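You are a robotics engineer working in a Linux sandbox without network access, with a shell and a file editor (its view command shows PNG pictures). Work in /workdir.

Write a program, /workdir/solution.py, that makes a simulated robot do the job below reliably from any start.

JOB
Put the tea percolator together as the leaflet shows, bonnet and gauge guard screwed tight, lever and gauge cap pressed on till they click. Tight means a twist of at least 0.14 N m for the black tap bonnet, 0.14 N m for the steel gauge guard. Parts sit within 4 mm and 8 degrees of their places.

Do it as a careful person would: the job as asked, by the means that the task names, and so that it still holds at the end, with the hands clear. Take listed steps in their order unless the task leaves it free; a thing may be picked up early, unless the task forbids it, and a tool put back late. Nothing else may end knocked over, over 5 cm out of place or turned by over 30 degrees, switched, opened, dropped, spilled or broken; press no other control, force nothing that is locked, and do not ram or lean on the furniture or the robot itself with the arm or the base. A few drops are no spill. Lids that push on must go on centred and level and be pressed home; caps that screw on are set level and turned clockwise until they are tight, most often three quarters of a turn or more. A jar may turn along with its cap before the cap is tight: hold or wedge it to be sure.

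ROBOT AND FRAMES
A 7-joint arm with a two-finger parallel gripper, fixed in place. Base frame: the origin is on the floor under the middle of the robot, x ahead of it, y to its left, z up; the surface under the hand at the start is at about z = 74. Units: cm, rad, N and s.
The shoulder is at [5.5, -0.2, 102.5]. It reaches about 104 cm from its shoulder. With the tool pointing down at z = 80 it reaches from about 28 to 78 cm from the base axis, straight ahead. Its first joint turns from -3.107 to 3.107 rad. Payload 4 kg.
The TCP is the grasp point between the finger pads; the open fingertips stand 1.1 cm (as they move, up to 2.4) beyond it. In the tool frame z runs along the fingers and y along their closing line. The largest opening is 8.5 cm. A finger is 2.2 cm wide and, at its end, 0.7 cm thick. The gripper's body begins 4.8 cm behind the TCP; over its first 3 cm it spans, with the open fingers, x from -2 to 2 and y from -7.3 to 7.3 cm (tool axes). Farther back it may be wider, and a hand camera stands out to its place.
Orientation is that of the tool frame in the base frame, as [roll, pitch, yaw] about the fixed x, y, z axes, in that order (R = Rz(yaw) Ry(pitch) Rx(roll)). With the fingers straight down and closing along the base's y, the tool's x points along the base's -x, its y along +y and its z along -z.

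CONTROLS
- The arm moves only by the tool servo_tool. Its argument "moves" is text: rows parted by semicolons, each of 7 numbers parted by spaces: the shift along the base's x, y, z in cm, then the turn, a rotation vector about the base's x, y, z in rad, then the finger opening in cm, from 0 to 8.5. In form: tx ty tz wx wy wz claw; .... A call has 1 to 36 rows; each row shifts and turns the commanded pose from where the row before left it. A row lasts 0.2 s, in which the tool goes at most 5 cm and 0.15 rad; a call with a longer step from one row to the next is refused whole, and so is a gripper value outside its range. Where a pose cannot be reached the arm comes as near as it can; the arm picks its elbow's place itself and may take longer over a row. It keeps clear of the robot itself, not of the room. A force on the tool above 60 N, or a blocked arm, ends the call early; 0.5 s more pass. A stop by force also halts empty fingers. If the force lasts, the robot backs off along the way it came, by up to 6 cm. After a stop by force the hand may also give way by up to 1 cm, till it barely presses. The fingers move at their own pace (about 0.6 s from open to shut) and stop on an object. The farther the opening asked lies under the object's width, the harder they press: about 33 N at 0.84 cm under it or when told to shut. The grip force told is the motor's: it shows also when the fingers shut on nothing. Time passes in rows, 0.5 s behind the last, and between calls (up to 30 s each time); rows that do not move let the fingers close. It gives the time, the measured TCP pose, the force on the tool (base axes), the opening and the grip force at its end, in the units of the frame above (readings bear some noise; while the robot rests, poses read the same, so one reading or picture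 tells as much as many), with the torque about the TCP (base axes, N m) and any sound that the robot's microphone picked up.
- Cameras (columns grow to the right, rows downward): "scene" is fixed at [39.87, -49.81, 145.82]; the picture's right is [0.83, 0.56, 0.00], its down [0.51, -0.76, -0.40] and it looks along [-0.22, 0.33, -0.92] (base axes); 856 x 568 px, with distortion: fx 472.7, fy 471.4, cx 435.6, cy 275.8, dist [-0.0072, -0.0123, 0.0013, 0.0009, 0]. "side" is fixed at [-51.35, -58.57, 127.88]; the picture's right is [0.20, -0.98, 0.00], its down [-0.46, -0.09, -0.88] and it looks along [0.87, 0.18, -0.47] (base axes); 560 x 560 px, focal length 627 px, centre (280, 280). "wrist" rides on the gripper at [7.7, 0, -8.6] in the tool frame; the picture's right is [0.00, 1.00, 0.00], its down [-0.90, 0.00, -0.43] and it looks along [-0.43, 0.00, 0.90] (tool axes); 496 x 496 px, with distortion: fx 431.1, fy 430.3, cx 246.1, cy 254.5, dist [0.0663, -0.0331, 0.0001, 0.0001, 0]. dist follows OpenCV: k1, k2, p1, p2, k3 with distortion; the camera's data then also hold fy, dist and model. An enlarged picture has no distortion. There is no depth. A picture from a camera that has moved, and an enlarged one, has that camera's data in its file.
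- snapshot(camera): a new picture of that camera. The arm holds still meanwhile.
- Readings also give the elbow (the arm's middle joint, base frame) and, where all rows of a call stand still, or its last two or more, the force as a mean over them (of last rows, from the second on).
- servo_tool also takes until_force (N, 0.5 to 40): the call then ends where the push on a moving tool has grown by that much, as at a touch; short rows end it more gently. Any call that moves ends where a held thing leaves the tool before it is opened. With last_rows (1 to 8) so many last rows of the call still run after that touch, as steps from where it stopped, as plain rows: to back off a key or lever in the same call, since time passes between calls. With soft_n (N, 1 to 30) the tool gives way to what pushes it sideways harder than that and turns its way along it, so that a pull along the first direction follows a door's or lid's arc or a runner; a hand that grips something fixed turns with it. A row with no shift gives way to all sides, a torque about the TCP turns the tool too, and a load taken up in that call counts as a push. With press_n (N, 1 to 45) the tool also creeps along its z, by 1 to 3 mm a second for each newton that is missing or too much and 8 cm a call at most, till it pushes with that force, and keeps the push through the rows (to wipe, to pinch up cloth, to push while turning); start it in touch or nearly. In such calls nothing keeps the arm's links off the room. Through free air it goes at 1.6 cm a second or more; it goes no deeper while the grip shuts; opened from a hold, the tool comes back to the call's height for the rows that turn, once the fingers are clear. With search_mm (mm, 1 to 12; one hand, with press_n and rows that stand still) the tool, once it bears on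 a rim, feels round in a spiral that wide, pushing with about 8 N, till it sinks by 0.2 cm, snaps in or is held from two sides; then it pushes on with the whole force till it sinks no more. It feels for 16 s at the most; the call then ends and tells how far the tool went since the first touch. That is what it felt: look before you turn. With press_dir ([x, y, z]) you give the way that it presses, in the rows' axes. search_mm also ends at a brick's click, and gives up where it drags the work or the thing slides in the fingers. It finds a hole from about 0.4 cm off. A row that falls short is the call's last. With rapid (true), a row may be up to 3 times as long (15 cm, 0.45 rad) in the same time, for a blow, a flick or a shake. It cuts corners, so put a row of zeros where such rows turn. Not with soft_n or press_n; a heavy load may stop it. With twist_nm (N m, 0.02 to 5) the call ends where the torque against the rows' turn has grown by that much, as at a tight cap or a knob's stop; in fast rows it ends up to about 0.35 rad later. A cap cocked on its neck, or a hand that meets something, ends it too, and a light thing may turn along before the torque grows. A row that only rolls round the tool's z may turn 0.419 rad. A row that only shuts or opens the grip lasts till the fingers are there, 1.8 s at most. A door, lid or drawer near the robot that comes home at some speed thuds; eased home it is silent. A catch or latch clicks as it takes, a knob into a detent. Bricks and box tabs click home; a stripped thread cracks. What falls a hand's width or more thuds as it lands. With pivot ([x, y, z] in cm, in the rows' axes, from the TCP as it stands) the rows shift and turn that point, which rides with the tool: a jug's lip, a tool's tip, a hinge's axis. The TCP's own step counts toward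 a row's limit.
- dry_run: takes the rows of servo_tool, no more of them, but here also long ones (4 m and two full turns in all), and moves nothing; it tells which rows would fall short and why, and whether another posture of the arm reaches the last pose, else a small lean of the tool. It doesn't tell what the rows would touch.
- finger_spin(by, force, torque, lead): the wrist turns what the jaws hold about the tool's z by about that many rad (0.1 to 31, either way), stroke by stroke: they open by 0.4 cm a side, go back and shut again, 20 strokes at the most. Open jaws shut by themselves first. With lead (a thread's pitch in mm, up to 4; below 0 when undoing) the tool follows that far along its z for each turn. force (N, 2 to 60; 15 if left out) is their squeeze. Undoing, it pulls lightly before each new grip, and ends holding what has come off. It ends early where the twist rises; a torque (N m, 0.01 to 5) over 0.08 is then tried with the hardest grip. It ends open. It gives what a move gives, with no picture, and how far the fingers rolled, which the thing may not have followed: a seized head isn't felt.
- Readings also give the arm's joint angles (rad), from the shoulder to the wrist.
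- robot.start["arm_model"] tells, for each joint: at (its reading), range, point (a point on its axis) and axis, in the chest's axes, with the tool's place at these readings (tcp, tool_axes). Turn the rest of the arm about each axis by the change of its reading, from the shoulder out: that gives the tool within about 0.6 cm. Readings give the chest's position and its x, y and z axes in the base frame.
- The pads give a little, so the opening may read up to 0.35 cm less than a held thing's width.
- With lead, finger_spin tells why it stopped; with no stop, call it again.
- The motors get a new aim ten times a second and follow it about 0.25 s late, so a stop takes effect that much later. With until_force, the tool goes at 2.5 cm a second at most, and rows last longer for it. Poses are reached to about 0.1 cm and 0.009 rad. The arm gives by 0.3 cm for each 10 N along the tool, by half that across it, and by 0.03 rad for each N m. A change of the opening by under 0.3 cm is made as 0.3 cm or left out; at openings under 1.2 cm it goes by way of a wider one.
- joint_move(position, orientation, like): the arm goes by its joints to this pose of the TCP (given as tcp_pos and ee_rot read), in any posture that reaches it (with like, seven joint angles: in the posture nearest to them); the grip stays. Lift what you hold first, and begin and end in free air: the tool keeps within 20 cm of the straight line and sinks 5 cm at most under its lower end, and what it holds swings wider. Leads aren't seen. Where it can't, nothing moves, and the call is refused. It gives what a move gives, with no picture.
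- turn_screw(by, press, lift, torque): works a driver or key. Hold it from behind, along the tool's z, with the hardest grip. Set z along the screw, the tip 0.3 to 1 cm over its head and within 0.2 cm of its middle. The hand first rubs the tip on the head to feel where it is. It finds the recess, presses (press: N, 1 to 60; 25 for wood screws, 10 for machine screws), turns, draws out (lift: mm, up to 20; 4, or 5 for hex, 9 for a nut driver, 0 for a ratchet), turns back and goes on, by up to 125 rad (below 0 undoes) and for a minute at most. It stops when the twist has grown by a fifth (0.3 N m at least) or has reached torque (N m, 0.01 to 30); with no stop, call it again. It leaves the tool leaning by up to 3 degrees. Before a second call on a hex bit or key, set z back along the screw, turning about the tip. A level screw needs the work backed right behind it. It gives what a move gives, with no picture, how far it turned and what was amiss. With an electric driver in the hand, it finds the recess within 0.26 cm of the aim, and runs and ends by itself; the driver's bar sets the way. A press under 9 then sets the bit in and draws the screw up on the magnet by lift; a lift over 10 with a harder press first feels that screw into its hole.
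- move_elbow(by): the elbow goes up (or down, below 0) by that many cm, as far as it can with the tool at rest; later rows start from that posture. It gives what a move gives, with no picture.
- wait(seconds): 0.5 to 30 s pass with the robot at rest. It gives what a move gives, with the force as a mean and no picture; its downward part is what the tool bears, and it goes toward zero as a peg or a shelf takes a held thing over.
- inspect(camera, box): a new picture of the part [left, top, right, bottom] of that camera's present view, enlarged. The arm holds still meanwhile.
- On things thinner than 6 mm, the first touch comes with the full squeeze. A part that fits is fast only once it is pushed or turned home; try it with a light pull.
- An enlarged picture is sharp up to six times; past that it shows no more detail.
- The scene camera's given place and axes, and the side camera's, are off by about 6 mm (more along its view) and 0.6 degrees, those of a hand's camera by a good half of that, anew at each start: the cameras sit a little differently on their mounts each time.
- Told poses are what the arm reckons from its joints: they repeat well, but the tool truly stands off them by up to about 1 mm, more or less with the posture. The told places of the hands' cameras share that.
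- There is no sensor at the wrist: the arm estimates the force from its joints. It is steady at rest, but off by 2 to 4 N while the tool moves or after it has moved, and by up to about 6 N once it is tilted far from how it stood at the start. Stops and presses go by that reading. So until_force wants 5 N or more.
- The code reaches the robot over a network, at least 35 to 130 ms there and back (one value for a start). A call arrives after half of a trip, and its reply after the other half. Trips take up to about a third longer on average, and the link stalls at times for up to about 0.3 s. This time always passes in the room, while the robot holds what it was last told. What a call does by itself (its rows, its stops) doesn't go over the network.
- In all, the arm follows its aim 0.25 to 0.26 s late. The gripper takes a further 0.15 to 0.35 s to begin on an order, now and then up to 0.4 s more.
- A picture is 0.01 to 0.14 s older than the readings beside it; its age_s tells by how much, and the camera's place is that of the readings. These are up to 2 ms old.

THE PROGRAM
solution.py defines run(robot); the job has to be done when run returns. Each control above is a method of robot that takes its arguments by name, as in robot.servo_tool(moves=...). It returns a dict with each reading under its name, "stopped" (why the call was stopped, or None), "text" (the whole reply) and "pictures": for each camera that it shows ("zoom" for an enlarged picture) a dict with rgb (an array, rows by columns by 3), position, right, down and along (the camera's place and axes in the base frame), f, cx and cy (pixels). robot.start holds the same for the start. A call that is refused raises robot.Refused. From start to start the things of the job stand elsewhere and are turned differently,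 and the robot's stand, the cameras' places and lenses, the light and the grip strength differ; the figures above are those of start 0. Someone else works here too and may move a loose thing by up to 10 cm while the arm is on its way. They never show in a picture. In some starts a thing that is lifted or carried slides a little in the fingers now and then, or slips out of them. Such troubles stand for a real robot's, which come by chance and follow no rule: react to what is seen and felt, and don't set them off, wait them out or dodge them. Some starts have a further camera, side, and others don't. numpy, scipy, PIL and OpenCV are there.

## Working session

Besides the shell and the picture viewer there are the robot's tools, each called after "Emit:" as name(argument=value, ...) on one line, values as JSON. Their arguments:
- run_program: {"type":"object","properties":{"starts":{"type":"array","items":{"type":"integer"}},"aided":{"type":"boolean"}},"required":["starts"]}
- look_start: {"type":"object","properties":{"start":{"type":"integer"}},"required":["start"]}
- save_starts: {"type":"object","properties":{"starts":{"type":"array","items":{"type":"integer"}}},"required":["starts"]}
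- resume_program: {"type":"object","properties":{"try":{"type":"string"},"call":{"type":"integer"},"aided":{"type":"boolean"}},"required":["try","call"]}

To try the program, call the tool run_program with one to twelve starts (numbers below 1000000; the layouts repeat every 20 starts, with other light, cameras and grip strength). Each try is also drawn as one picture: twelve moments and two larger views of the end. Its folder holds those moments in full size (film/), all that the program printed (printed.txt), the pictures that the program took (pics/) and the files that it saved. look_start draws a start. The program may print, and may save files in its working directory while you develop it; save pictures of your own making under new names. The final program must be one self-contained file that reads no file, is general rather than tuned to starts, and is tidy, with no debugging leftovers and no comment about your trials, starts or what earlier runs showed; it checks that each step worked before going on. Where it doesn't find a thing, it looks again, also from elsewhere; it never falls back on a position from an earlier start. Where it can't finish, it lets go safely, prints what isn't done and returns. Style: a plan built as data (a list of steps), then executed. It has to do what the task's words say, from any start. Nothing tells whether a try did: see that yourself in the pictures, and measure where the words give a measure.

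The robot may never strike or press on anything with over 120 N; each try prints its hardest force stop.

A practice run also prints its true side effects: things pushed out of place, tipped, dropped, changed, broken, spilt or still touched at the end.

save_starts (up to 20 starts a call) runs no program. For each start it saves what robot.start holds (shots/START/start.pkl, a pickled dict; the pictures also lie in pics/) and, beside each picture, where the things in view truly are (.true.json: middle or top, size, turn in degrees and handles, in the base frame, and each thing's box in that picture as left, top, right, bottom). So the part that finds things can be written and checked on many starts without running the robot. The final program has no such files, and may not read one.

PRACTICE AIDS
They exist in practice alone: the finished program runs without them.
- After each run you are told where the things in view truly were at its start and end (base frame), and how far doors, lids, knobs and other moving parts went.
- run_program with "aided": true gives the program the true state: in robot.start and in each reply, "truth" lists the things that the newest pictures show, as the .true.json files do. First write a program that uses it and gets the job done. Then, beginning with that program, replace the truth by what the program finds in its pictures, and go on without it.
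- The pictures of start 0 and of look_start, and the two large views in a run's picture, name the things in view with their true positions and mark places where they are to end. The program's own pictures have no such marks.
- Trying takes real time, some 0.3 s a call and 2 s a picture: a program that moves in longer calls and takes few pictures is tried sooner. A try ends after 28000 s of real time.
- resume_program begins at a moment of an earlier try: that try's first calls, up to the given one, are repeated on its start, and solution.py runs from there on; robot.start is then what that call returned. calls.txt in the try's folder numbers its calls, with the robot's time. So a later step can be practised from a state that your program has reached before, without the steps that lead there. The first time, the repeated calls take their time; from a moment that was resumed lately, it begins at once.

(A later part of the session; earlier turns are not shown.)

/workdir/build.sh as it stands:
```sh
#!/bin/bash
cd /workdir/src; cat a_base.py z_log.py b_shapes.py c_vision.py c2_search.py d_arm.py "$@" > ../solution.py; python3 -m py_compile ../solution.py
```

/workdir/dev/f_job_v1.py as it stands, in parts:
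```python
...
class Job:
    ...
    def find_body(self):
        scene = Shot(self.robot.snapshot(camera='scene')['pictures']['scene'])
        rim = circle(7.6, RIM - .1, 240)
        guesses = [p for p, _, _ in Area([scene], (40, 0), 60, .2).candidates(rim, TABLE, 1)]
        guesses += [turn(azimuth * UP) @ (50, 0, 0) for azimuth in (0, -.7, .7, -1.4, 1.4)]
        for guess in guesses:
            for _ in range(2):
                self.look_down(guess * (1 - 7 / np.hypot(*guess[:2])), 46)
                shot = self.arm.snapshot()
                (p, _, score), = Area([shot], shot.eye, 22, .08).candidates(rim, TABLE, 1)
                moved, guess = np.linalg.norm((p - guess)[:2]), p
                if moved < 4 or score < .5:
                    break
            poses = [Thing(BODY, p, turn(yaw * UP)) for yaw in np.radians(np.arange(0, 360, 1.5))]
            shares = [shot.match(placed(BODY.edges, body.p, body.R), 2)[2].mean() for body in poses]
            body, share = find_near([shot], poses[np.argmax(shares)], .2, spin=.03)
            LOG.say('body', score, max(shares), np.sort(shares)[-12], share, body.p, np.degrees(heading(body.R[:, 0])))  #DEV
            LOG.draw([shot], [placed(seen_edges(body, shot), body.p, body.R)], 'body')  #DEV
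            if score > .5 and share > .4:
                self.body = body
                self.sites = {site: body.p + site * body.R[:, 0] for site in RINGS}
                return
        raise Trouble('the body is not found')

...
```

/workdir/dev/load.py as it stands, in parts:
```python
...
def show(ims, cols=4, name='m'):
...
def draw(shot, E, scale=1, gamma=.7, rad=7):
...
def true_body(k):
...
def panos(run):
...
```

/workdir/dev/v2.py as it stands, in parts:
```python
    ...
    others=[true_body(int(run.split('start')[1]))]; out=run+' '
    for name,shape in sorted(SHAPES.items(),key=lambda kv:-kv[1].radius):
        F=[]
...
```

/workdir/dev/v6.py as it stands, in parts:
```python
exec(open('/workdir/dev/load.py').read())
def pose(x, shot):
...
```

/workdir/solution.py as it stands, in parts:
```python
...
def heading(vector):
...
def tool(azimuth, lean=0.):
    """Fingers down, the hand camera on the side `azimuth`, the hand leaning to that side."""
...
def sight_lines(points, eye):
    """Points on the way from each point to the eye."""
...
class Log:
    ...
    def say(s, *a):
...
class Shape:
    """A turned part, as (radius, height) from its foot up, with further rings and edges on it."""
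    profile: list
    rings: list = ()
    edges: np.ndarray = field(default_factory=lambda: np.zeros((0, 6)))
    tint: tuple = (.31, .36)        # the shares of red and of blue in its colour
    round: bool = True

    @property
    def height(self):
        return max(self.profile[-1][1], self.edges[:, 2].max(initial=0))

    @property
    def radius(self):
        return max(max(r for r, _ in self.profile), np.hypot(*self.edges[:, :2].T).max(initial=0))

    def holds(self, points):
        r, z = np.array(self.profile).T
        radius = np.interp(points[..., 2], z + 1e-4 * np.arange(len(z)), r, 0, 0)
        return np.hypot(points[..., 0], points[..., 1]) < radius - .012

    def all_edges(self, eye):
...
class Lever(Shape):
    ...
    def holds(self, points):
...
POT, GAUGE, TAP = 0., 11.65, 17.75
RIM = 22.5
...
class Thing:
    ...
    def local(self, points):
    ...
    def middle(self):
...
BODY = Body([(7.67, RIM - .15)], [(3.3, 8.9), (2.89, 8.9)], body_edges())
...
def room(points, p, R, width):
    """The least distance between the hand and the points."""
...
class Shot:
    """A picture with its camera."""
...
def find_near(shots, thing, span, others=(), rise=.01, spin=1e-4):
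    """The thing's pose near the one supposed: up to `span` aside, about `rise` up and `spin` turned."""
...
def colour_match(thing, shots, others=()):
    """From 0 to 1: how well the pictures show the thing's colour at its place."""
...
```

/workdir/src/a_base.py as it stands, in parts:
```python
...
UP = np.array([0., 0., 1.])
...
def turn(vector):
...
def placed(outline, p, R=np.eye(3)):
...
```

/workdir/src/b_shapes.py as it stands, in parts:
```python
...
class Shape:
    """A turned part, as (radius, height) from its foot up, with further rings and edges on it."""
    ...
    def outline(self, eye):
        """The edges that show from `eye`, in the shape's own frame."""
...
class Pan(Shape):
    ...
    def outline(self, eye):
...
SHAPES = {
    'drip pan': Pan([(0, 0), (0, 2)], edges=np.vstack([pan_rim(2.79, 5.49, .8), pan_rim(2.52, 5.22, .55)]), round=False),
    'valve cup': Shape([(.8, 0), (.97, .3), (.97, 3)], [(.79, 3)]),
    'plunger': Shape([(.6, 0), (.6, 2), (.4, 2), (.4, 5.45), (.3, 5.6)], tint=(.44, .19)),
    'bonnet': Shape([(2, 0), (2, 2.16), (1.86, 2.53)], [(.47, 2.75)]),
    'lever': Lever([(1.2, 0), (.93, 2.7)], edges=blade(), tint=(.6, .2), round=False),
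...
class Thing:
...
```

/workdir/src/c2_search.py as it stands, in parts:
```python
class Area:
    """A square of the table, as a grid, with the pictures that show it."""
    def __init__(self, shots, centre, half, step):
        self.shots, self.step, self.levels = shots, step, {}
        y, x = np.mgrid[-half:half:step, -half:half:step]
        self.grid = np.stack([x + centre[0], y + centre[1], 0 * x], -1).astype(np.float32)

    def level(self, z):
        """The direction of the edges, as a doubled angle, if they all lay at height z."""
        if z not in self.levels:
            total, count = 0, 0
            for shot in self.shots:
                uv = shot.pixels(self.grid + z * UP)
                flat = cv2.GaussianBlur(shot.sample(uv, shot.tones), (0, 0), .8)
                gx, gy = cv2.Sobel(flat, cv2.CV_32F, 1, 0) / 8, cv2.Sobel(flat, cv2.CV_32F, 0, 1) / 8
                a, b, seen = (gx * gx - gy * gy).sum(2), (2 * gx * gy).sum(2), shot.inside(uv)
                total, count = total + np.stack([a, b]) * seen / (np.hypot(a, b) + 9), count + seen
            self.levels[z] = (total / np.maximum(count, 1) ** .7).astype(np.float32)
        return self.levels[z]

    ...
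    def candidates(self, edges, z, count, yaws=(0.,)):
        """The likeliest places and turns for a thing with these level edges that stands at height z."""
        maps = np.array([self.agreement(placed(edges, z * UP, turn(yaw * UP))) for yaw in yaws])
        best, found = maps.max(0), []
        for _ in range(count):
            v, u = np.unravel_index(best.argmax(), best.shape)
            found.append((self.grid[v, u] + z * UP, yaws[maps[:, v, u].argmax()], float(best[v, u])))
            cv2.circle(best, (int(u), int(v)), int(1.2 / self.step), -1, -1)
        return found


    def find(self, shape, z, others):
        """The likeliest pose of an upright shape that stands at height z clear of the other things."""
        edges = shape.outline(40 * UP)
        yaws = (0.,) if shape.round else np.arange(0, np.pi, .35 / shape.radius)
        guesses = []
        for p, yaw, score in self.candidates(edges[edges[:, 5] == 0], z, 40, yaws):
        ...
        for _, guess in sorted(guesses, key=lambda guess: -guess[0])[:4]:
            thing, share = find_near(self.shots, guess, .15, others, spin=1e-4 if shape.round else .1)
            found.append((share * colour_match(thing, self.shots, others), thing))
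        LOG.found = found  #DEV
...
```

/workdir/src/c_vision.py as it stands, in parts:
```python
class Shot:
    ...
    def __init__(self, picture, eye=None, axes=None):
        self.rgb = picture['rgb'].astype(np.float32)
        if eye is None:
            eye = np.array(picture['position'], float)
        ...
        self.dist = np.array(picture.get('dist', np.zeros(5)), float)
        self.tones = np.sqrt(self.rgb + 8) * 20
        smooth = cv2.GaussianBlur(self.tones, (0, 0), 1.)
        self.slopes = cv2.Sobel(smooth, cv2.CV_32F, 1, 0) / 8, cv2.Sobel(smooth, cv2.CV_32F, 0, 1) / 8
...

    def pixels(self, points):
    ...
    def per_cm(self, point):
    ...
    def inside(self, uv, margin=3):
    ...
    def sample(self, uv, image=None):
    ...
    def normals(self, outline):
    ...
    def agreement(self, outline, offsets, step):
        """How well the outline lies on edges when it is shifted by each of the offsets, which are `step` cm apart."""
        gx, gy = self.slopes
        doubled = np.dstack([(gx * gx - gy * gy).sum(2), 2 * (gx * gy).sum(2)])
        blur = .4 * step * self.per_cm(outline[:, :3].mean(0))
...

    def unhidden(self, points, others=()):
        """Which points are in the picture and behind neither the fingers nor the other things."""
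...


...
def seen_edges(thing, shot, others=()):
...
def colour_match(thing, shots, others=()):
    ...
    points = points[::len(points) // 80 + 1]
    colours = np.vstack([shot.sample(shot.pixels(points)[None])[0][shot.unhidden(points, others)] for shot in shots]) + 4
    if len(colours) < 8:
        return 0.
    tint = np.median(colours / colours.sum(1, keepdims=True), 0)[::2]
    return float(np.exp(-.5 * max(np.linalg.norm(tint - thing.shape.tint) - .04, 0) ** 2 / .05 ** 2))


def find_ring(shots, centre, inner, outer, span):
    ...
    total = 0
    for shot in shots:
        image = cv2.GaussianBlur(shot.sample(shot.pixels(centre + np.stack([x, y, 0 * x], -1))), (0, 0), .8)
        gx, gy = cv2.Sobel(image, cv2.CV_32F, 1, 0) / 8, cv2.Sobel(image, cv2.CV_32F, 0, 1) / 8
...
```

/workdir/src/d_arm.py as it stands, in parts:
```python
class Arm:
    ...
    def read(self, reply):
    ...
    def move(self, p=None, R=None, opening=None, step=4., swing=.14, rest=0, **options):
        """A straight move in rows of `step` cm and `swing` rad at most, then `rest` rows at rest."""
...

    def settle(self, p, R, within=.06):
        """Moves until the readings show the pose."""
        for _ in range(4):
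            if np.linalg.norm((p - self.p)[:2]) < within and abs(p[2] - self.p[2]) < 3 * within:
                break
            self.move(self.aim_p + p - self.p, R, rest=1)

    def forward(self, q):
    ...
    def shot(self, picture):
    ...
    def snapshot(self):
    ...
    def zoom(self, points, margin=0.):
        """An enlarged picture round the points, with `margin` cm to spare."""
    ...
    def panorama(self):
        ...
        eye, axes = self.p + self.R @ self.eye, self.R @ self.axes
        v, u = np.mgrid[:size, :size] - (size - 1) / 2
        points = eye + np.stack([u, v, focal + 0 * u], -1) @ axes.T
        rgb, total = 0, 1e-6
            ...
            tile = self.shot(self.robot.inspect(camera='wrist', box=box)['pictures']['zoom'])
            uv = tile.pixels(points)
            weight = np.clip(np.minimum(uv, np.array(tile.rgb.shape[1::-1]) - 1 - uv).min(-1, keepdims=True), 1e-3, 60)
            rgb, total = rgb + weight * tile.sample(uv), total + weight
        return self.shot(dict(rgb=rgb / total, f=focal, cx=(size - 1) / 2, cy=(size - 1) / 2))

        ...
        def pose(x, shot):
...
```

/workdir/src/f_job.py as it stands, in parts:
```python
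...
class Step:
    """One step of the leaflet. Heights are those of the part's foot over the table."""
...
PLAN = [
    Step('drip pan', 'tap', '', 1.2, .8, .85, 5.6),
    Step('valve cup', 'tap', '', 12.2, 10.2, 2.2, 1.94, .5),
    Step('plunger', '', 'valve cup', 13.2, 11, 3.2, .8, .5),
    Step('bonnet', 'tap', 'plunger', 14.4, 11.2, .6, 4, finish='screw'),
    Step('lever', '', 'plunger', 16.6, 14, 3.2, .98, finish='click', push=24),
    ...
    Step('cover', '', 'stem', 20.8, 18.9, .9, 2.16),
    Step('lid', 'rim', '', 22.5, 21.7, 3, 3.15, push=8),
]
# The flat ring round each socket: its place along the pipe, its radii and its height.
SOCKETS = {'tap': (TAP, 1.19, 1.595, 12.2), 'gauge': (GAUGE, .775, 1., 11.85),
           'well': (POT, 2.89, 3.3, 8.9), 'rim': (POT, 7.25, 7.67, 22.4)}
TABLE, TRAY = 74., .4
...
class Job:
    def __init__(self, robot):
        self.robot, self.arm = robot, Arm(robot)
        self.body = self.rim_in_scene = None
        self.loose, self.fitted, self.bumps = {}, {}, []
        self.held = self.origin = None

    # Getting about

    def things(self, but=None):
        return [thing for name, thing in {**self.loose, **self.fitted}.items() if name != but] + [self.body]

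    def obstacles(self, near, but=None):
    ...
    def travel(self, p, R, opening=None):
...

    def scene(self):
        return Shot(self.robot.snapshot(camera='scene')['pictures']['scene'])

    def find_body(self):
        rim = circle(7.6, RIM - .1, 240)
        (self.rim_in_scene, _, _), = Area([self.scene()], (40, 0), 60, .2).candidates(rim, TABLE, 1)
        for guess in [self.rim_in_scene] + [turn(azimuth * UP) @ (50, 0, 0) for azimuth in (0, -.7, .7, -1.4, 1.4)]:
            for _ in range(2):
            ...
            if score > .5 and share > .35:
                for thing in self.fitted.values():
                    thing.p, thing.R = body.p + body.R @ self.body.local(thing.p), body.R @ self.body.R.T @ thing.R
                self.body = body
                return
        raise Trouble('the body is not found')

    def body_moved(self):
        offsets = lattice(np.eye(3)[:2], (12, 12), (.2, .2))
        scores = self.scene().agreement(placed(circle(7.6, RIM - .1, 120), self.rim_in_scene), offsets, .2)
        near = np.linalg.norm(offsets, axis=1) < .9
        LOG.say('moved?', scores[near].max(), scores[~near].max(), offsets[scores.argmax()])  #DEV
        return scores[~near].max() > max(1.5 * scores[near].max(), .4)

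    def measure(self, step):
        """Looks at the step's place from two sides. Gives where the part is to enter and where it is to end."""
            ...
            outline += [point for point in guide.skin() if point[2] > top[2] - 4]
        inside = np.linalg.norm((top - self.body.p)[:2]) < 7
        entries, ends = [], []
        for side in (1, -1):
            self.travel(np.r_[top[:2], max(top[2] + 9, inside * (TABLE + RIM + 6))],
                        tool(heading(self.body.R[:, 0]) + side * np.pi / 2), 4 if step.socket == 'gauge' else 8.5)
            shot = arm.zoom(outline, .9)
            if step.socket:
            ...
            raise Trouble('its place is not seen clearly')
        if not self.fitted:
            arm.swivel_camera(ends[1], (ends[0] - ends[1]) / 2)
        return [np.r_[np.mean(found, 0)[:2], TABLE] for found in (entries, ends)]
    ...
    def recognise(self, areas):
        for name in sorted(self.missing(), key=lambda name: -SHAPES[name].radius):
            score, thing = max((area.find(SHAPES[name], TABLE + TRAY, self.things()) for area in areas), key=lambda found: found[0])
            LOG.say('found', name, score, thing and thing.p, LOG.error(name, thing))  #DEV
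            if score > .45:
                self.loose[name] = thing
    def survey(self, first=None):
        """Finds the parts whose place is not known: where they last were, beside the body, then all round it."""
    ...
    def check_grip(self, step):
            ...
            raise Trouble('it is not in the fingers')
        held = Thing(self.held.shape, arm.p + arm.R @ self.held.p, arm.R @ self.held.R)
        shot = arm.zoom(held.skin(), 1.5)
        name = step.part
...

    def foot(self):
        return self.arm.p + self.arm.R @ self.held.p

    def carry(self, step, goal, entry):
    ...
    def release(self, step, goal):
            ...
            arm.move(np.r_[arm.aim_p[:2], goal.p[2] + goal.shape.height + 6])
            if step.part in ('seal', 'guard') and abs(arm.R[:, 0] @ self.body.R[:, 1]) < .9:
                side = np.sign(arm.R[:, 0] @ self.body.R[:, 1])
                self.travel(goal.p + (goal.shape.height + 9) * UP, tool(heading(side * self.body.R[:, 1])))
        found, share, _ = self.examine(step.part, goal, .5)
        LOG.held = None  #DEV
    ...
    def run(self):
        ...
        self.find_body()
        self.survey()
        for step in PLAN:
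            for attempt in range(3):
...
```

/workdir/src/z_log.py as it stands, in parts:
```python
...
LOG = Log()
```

```bash
cd /workdir; cat >> dev/v2.py <<'E'
import resource; print('MB',resource.getrusage(resource.RUSAGE_SELF).ru_maxrss//1024)
E
python3 dev/v2.py 025_start16 | tail -1
python3 - <<'E'
s=open('/workdir/src/c_vision.py').read()
s=s.replace("""        self.rgb = picture['rgb'].astype(np.float32)
""","""        self.rgb = picture['rgb'].astype(np.uint8)
""")
s=s.replace("""        self.tones = np.sqrt(self.rgb + 8) * 20
""","""        self.tones = np.sqrt(self.rgb.astype(np.float32) + 8) * 20
""")
a=s.index("        gx, gy = self.slopes\n        doubled"); b=s.index("    def unhidden(")
s=s[:a]+'''        uv, (x, y) = self.pixels(outline[:, :3] + offsets[::7, None]), self.normals(outline)[1].T
        blur = .4 * step * self.per_cm(outline[:, :3].mean(0))
        size = np.array(self.rgb.shape[1::-1])
        low = np.clip(uv.min((0, 1)) - 20, 0, size - 8).astype(int)
        high = np.clip(uv.max((0, 1)) + 20, low + 8, size).astype(int)
        gx, gy = (slope[low[1]:high[1], low[0]:high[0]] for slope in self.slopes)
        doubled = cv2.GaussianBlur(np.dstack([(gx * gx - gy * gy).sum(2), 2 * (gx * gy).sum(2)]), (0, 0), blur)
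        doubled /= np.linalg.norm(doubled, axis=2, keepdims=True) + 4 / (1 + blur)
        scores = []
        for part in np.array_split(offsets, len(offsets) // 1000 + 1):
            uv = self.pixels(outline[:, :3] + part[:, None])
            along = (self.sample(uv - low, doubled) * np.c_[x * x - y * y, 2 * x * y]).sum(2)
            scores.append((along * self.inside(uv)).mean(1))
        return np.concatenate(scores)

'''+s[b:]
s=s.replace("for shot in shots]) + 4\n","for shot in shots]) + 4.\n")
s=s.replace("""    return float(np.exp(-.5 * max(np.linalg.norm(tint - thing.shape.tint) - .04, 0) ** 2 / .05 ** 2))""",
"""    vivid = np.subtract(thing.shape.tint, Shape.tint)
    LOG.tint = tint  #DEV
    miss = min(np.linalg.norm(tint - Shape.tint - gain * vivid) for gain in np.arange(.6, 1.7, .1))
    return float(np.exp(-.5 * (max(miss - .04, 0) / .05) ** 2))""")
s=s.replace("cv2.GaussianBlur(shot.sample(shot.pixels(centre + np.stack([x, y, 0 * x], -1))), (0, 0), .8)","cv2.GaussianBlur(shot.sample(shot.pixels(centre + np.stack([x, y, 0 * x], -1))).astype(np.float32), (0, 0), .8)")
open('/workdir/src/c_vision.py','w').write(s)
s=open('/workdir/src/c2_search.py').read()
s=s.replace("""        maps = np.array([self.agreement(placed(edges, z * UP, turn(yaw * UP))) for yaw in yaws])
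        best, found = maps.max(0), []
""","""        best, best_yaw, found = -np.inf, 0., []
        for yaw in yaws:
            scores = self.agreement(placed(edges, z * UP, turn(yaw * UP)))
            best, best_yaw = np.maximum(scores, best), np.where(scores > best, yaw, best_yaw)
        self.levels.clear()
""").replace("yaws[maps[:, v, u].argmax()]","best_yaw[v, u]")
s=s.replace("""                uv = shot.pixels(self.grid + z * UP)
""","""                uv = cv2.resize(shot.pixels(self.coarse + z * UP), self.grid.shape[1::-1])
""")
s=s.replace("""        y, x = np.mgrid[-half:half:step, -half:half:step]
        self.grid = np.stack([x + centre[0], y + centre[1], 0 * x], -1).astype(np.float32)
""","""        n = int(half / step / 2) * 4
        ticks = (np.arange(n) - (n - 1) / 2) * step
        self.grid = np.dstack([*np.meshgrid(ticks + centre[0], ticks + centre[1]), np.zeros((n, n))]).astype(np.float32)
        self.coarse = cv2.resize(self.grid, (n // 4, n // 4), interpolation=cv2.INTER_AREA)
""")
open('/workdir/src/c2_search.py','w').write(s)
s=open('/workdir/src/d_arm.py').read()
s=s.replace("rgb, total = rgb + weight * tile.sample(uv), total + weight","weight = weight.astype(np.float32)\n            rgb, total = rgb + weight * tile.sample(uv), total + weight").replace("dict(rgb=rgb / total,","dict(rgb=np.round(rgb / total),")
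s=s.replace("""        v, u = np.mgrid[:size, :size] - (size - 1) / 2
""","""        v, u = np.mgrid[1.5:size:4, 1.5:size:4] - (size - 1) / 2
""").replace("            uv = tile.pixels(points)\n","            uv = cv2.resize(tile.pixels(points).astype(np.float32), (size, size))\n")
open('/workdir/src/d_arm.py','w').write(s)
E
python3 dev/v2.py 025_start16 025_start14 025_start4 025_start18; python3 -c "import cv2,numpy,scipy,resource; import scipy.optimize,scipy.spatial; print(resource.getrusage(0).ru_maxrss//1024)"
```

```text
MB 561
025_start16 lid 0.68/0.37 [-0.03 -0.03] pan 0.97/0.65 over 0.74/0.48 sket 0.65/0.30 stem 0.81/0.34 nnet 0.89/0.36 uard 0.74/0.38 cap 0.73/0.27 ever 0.64/0.21  cup 0.87/0.35 seal 0.79/0.56 nger 0.68/0.33 tube 0.69/0.46  20
025_start14 lid 0.89/0.32 [ 0.12 -0.02] pan 0.90/0.54 over 0.79/0.38 sket 0.77/0.28 stem 0.68/0.28 nnet 0.80/0.27 uard 0.69/0.28 cap 0.68/0.29 ever 0.68/0.26  cup 0.81/0.27 seal 0.69/0.50 nger 0.59/0.27 tube 0.64/0.38  21
025_start4 lid 0.86/0.40 [ 0.01 -0.09] pan 0.89/0.62 over 0.73/0.44 sket 0.70/0.31 stem 0.69/0.33 nnet 0.72/0.34 uard 0.61/0.34 cap 0.60/0.35 ever 0.64/0.26  cup 0.81/0.38 seal 0.57/0.54 nger 0.61/0.34 tube 0.58/0.40  21
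025_start18 lid 0.83/0.30 [ 0.01 -0.05] pan 0.68/0.56 over 0.78/0.42 sket 0.80/0.29 stem 0.59/0.23 nnet 0.68/0.29 uard 0.56/0.25 cap 0.50/0.23 ever 0.43/0.19  cup 0.75/0.37 seal 0.46/0.48!! nger 0.00/0.28!! tube 0.59/0.41  20
MB 904
89
```

```bash
cd /workdir; grep -E "^(found|bias)" runs/025_start18/log.txt | cut -c1-110 | head -16; cat > dev/v4.py <<'E'
exec(open('/workdir/dev/load.py').read())
ims=[]
for run,name in [('025_start16','seal'),('025_start4','seal'),('025_start18','seal'),('025_start18','plunger')]:
    P=panos(run); T=P[3].truth; F=[]
    for shots in (P[:2],P[2:4]):
        a=Area(shots,np.mean([s.eye for s in shots],0),25,.08); a.find(SHAPES[name],74.4,[true_body(int(run[9:]))]); F+=[(s,th,shots) for s,th in LOG.found[1:]]
    F.sort(key=lambda f:-f[0])
    F=F[:2]+[(0,Thing(SHAPES[name],np.r_[T[name][0][:2],74.4]),P[2:4])]
    for s,th,shots in F:
      for sh in shots:
        im=np.pad(draw(sh,placed(seen_edges(th,sh),th.p,th.R),2,rad=4),((200,200),(200,200),(0,0))); u,v=np.clip((sh.pixels(th.middle)*2).astype(int)+200,120,2200); ims.append(im[v-110:v+110,u-110:u+110].copy()); cv2.putText(ims[-1],'%.2f'%s,(5,20),0,.6,(255,255,255))
show(ims,6)
E
python3 dev/v4.py
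```

```text
found lid 0.834 [35.383 19.772 74.414] err [-0.02  0.07  0.06] tilt 0
found drip pan 0.738 [ 44.112 -33.072  74.398] err [ 0.01  0.03 -0.  ] tilt 0
found cover 0.784 [52.768 12.508 74.408] err [-0.03  0.11  0.01] tilt 0
found basket 0.799 [52.929 26.47  74.388] err [-0.07  0.07 -0.01] tilt 0
found stem 0.602 [ 30.535 -47.145  74.419] err [0.04 0.06 0.02] tilt 0
found bonnet 0.672 [ 54.274 -35.721  74.411] err [ 0.07 -0.02 -0.12] tilt 0
found guard 0.571 [ 38.024 -42.329  74.399] err [ 0.02  0.07 -0.  ] tilt 0
found cap 0.525 [ 38.344 -48.978  74.398] err [0.04 0.12 0.05] tilt 0
found lever 0.488 [ 54.692 -42.128  74.398] err [-0.01  0.07 -0.  ] tilt 0
found valve cup 0.751 [ 54.451 -28.197  74.411] err [0.05 0.   0.01] tilt 0
found seal 0.461 [ 55.017 -48.419  74.402] err [0.12 0.08 0.  ] tilt 0
found plunger 0.593 [ 29.563 -30.186  74.4  ] err [ 0.06  0.01 -0.  ] tilt 0
found tube 0.583 [ 29.766 -36.24   74.406] err [ 0.07 -0.04  0.01] tilt 0
bias drip pan [0.029 0.029 0.   ] [0.029 0.029 0.   ] mean [ 28.438 -10.932  86.203] [ 28.438 -10.932  86.203]
found drip pan 0.822 [ 44.002 -32.875  74.379] err [ 0.    0.23 -0.02] tilt 0
bias drip pan [ 0.015 -0.014 -0.   ] [ 0.015 -0.014 -0.   ] mean [ 28.471 -10.931  86.202] [ 28.471 -10.931  8
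```

View /workdir/pics/m.png

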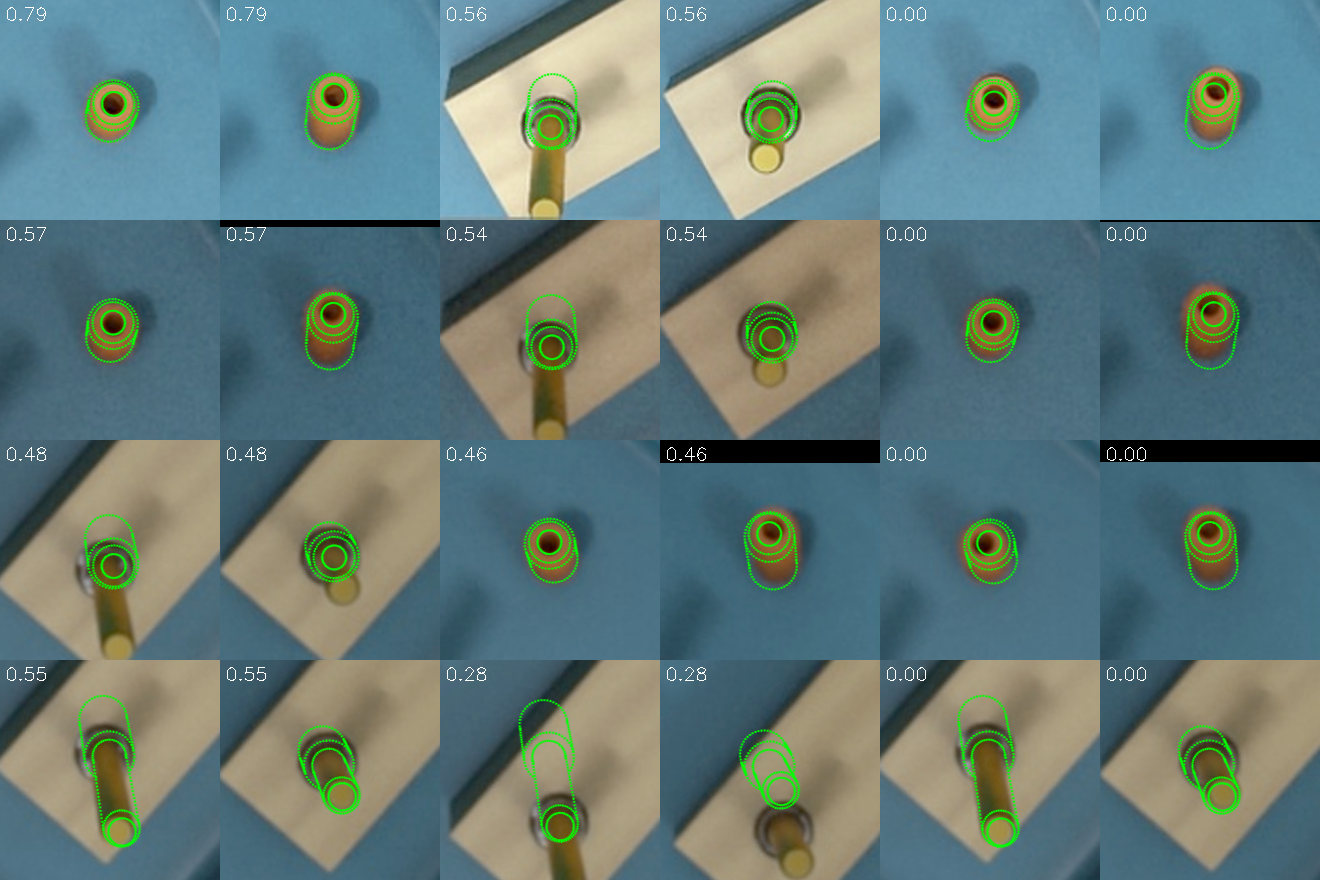

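```bash
cd /workdir; python3 - <<'E'
s=open('src/f_job.py').read()
s=s.replace("        self.body = self.rim_in_scene = None\n","")
s=s.replace("""        return [thing for name, thing in {**self.loose, **self.fitted}.items() if name != but] + [self.body]
""","""        return [thing for name, thing in {**self.loose, **self.fitted}.items() if name != but]
""")
s=s.replace("""    # Getting about
""","""    @property
    def body(self):
        return self.fitted['body']

    # Getting about
""")
s=s.replace("""    def scene(self):
        return Shot(self.robot.snapshot(camera='scene')['pictures']['scene'])

""","")
s=s.replace("""        (self.rim_in_scene, _, _), = Area([self.scene()], (40, 0), 60, .2).candidates(rim, TABLE, 1)
        for guess in [self.rim_in_scene] + [""","""        scene = Shot(self.robot.snapshot(camera='scene')['pictures']['scene'])
        guesses = [p for p, _, _ in Area([scene], (40, 0), 60, .2).candidates(rim, TABLE, 1)]
        LOG.say('scene guess', guesses)  #DEV
        for guess in guesses + [""")
s=s.replace("""                for thing in self.fitted.values():
                    thing.p, thing.R = body.p + body.R @ self.body.local(thing.p), body.R @ self.body.R.T @ thing.R
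                self.body = body
""","""                before = self.fitted.setdefault('body', body)
                self.fitted = {name: Thing(thing.shape, body.p + body.R @ before.local(thing.p), body.R @ before.R.T @ thing.R)
                               for name, thing in self.fitted.items()}
""")
a=s.index("    def body_moved("); b=s.index("    def measure(")
s=s[:a]+'''    def body_moved(self):
        """Whether the hand camera, looking past the held part, misses the body."""
        shot, others = self.arm.snapshot(), self.things('body') + [self.held_thing()]
        _, share = find_near([shot], self.body, .4, others)
        LOG.say('moved?', len(seen_edges(self.body, shot, others)), share, [round(find_near([shot], Thing(BODY, self.body.p + d, self.body.R), .4, others)[1], 2) for d in ((2, 2, 0), (-4, 1, 0), (1, -5, 0))])  #DEV
        return False

'''+s[b:]
s=s.replace("""        inside = np.linalg.norm((top - self.body.p)[:2]) < 7
        entries, ends = [], []
        for side in (1, -1):
            self.travel(np.r_[top[:2], max(top[2] + 9, inside * (TABLE + RIM + 6))],
                        tool(heading(self.body.R[:, 0]) + side * np.pi / 2), 4 if step.socket == 'gauge' else 8.5)
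""","""        entries, ends, points = [], [], self.obstacles(top)
        for side in (1, -1):
            p, R = top + 9 * UP, tool(heading(self.body.R[:, 0]) + side * np.pi / 2)
            opening = 8.5 if room(points, p, R, 8.5) > 1.2 else 4
            while min(room(points, p + rise * UP, R, opening) for rise in (0, 3, 6)) < 1.2 or (step.socket == 'well' and p[2] < TABLE + RIM + 6):
                p = p + .5 * UP
            self.travel(p, R, 8.5 if step.socket == 'well' else opening)
""")
s=s.replace("        if not self.fitted:\n            arm.swivel","        if step is PLAN[0]:\n            arm.swivel")
s=s.replace("Step('lid', 'rim', '',","Step('lid', '', 'body',")
s=s.replace("""(GAUGE, .775, 1., 11.85),
           'well': (POT, 2.89, 3.3, 8.9), 'rim': (POT, 7.25, 7.67, 22.4)}""","(GAUGE, .775, 1., 11.85), 'well': (POT, 2.89, 3.3, 8.9)}")
s=s.replace("key=lambda name: -SHAPES[name].radius):","key=lambda name: -SHAPES[name].radius - SHAPES[name].height / 4):")
s=s.replace("if score > .45:","if score > .42:")
s=s.replace("""    def foot(self):
        return self.arm.p + self.arm.R @ self.held.p
""","""    def held_thing(self):
        return Thing(self.held.shape, self.arm.p + self.arm.R @ self.held.p, self.arm.R @ self.held.R)

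    def foot(self):
        return self.held_thing().p
""")
s=s.replace("        held = Thing(self.held.shape, arm.p + arm.R @ self.held.p, arm.R @ self.held.R)\n","        held = self.held_thing()\n")
s=s.replace("""            if step.part in ('seal', 'guard') and abs(arm.R[:, 0] @ self.body.R[:, 1]) < .9:
                side = np.sign(arm.R[:, 0] @ self.body.R[:, 1])
                self.travel(goal.p + (goal.shape.height + 9) * UP, tool(heading(side * self.body.R[:, 1])))
""","""            if self.body.shape.holds(self.body.local(sight_lines(goal.middle[None], arm.p + arm.R @ arm.eye))).any():
                self.look_at(goal.p + goal.shape.height * UP, np.sign(arm.R[:, 0] @ self.body.R[:, 1]))
""") if False else s
s=s.replace("""                side = np.sign(arm.R[:, 0] @ self.body.R[:, 1])
                self.travel(goal.p + (goal.shape.height + 9) * UP, tool(heading(side * self.body.R[:, 1])))
""","""                self.look_at(goal.p + goal.shape.height * UP, np.sign(arm.R[:, 0] @ self.body.R[:, 1]))
""")
a=s.index("        entries, ends, points = [], [], self.obstacles(top)"); b=s.index("            shot = arm.zoom(outline, .9)")
s=s[:a]+"""        entries, ends = [], []
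        for side in (1, -1):
            self.look_at(top, side)
"""+s[b:]
s=s.replace("    def measure(self, step):",'''    def look_at(self, point, side):
        """Goes close over a point of the body, with the camera on one side of the pipe."""
        points, R = self.obstacles(point), tool(heading(side * self.body.R[:, 1]))
        p = point + 9 * UP
        if np.linalg.norm(self.body.local(point)[:2]) < 7:
            p[2] = max(p[2], TABLE + RIM + 6)
        opening = 8.5 if room(points, p, R, 8.5) > 1.2 else 4
        while min(room(points, p + rise * UP, R, opening) for rise in (0, 3, 6)) < 1.2:
            p = p + .5 * UP
        self.travel(p, R, opening)

    def measure(self, step):''')
s=s.replace("""        self.survey()
        for step""","""        self.measure(PLAN[0])
        self.survey()
        for step""").replace("        if step is PLAN[0]:\n","        if not self.loose and len(self.fitted) == 1:\n")
open('src/f_job.py','w').write(s)
s=open('src/d_arm.py').read()
s=s.replace('''    def settle(self, p, R, within=.06):
        """Moves until the readings show the pose."""
        for _ in range(4):
            if np.linalg.norm((p - self.p)[:2]) < within and abs(p[2] - self.p[2]) < 3 * within:
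                break
            self.move(self.aim_p + p - self.p, R, rest=1)
''','''    def settle(self, p, R):
        """Moves until the readings show the pose."""
        for gain in 1, .7, .5:
            if np.linalg.norm((p - self.p) * (1, 1, .3)) < .07:
                break
            self.move(self.aim_p + gain * (p - self.p), R, rest=1)
''')
open('src/d_arm.py','w').write(s)
s=open('src/c2_search.py').read()
s=s.replace("""find_near(self.shots, guess, .15, others, spin=1e-4 if shape.round else .1)
            found.append((share * colour_match(thing, self.shots, others), thing))""","""find_near(self.shots, guess, .15, others, .3, 1e-4 if shape.round else .1)
            found.append((share * colour_match(thing, self.shots, others), Thing(shape, np.r_[thing.p[:2], z], thing.R)))""")
open('src/c2_search.py','w').write(s)
s=open('dev/v2.py').read()
s=s.replace("-kv[1].radius","-kv[1].radius-kv[1].height/4")
open('dev/v2.py','w').write(s)
E
(python3 dev/v2.py 025_start18 &  python3 dev/v2.py 025_start4 025_start10 025_start8; wait); ./build.sh f_job.py; grep -n "body_moved\|look_at" solution.py
```

```text
025_start18 lid 0.83/0.30 [ 0.02 -0.06] pan 0.66/0.57 stem 0.61/0.24 sket 0.79/0.31 over 0.82/0.41 uard 0.58/0.25 ever 0.53/0.19 tube 0.58/0.44 nnet 0.78/0.28 cap 0.50/0.24 nger 0.51/0.30  cup 0.81/0.38 seal 0.65/0.41  20
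MB 543
025_start4 lid 0.86/0.39 [ 0.01 -0.08] pan 0.88/0.61 stem 0.68/0.32 sket 0.71/0.32 over 0.72/0.45 uard 0.66/0.38 ever 0.66/0.26 tube 0.59/0.39 nnet 0.74/0.33 cap 0.65/0.33 nger 0.60/0.34  cup 0.82/0.39 seal 0.72/0.35  20
025_start10 lid 0.78/0.30 [-0.05  0.05] pan 0.97/0.67 stem 0.75/0.25 sket 0.77/0.33 over 0.83/0.41 uard 0.73/0.36 ever 0.69/0.28 tube 0.76/0.42 nnet 0.88/0.39 cap 0.73/0.33 nger 0.76/0.32  cup 0.87/0.33 seal 0.77/0.26  20
025_start8 lid 0.91/0.33 [-0.08 -0.03] pan 0.89/0.62 stem 0.76/0.29 sket 0.84/0.32 over 0.88/0.45 uard 0.63/0.26 ever 0.57/0.25 tube 0.66/0.46 nnet 0.87/0.37 cap 0.64/0.23 nger 0.63/0.25  cup 0.86/0.34 seal 0.76/0.38  20
MB 666
880:    def body_moved(self):
887:    def look_at(self, point, side):
910:            self.look_at(top, side)
1104:        if self.body_moved():
1217:                self.look_at(goal.p + goal.shape.height * UP, np.sign(arm.R[:, 0] @ self.body.R[:, 1]))
```

```bash
cd /workdir; ls; ls src dev runs | head -100; wc -l src/*.py solution.py; cat src/build.sh 2>/dev/null || cat build.sh
```

```text
__pycache__
build.sh
dev
pics
runs
shots
solution.py
src
start0
dev:
arm1.py
f_job_v1.py
fit0.py
lib0.py
load.py
mod.py
mont.py
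mount1.npy
mount17.npy
mount3.npy
padfit.npy
t1.py
t10.py
t2.py
t3.py
t4.py
t5.py
t6.py
t7.py
t8.py
t9.py
u1.py
u2.py
u3.py
u4.py
v1.py
v2.py
v3.py
v4.py
v5.py
v6.py
vis.py

runs:
002_start1
003_start1
004_start1
005_start1
005_start17
005_start3
006_start1
007_start1
008_start1
009_start1
010_start1
011_start1
012_start1
013_start1
014_start0
015_start2
015_start3
015_start4
015_start5
016_start5
017_start5
018_start5
019_start2
020_start2
021_start2
022_start2
023_start2
024_start4
024_start5
024_start6
024_start7
024_start8
024_start9
025_start10
025_start11
025_start12
025_start13
025_start14
025_start15
025_start16
025_start17
025_start18
025_start19
025_start4
025_start8

src:
a_base.py
b_shapes.py
c2_search.py
c_vision.py
d_arm.py
e_common.py
e_exp1.py
e_exp2.py
e_exp3.py
e_exp4.py
e_exp5.py
e_exp6.py
e_exp7.py
f_job.py
z_log.py
    67 src/a_base.py
   179 src/b_shapes.py
    66 src/c2_search.py
   183 src/c_vision.py
   200 src/d_arm.py
    39 src/e_common.py
    47 src/e_exp1.py
     8 src/e_exp2.py
    13 src/e_exp3.py
    22 src/e_exp4.py
    14 src/e_exp5.py
    22 src/e_exp6.py
    28 src/e_exp7.py
   516 src/f_job.py
    72 src/z_log.py
  1283 solution.py
  2759 total
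#!/bin/bash
cd /workdir/src; cat a_base.py z_log.py b_shapes.py c_vision.py c2_search.py d_arm.py "$@" > ../solution.py; python3 -m py_compile ../solution.py
```

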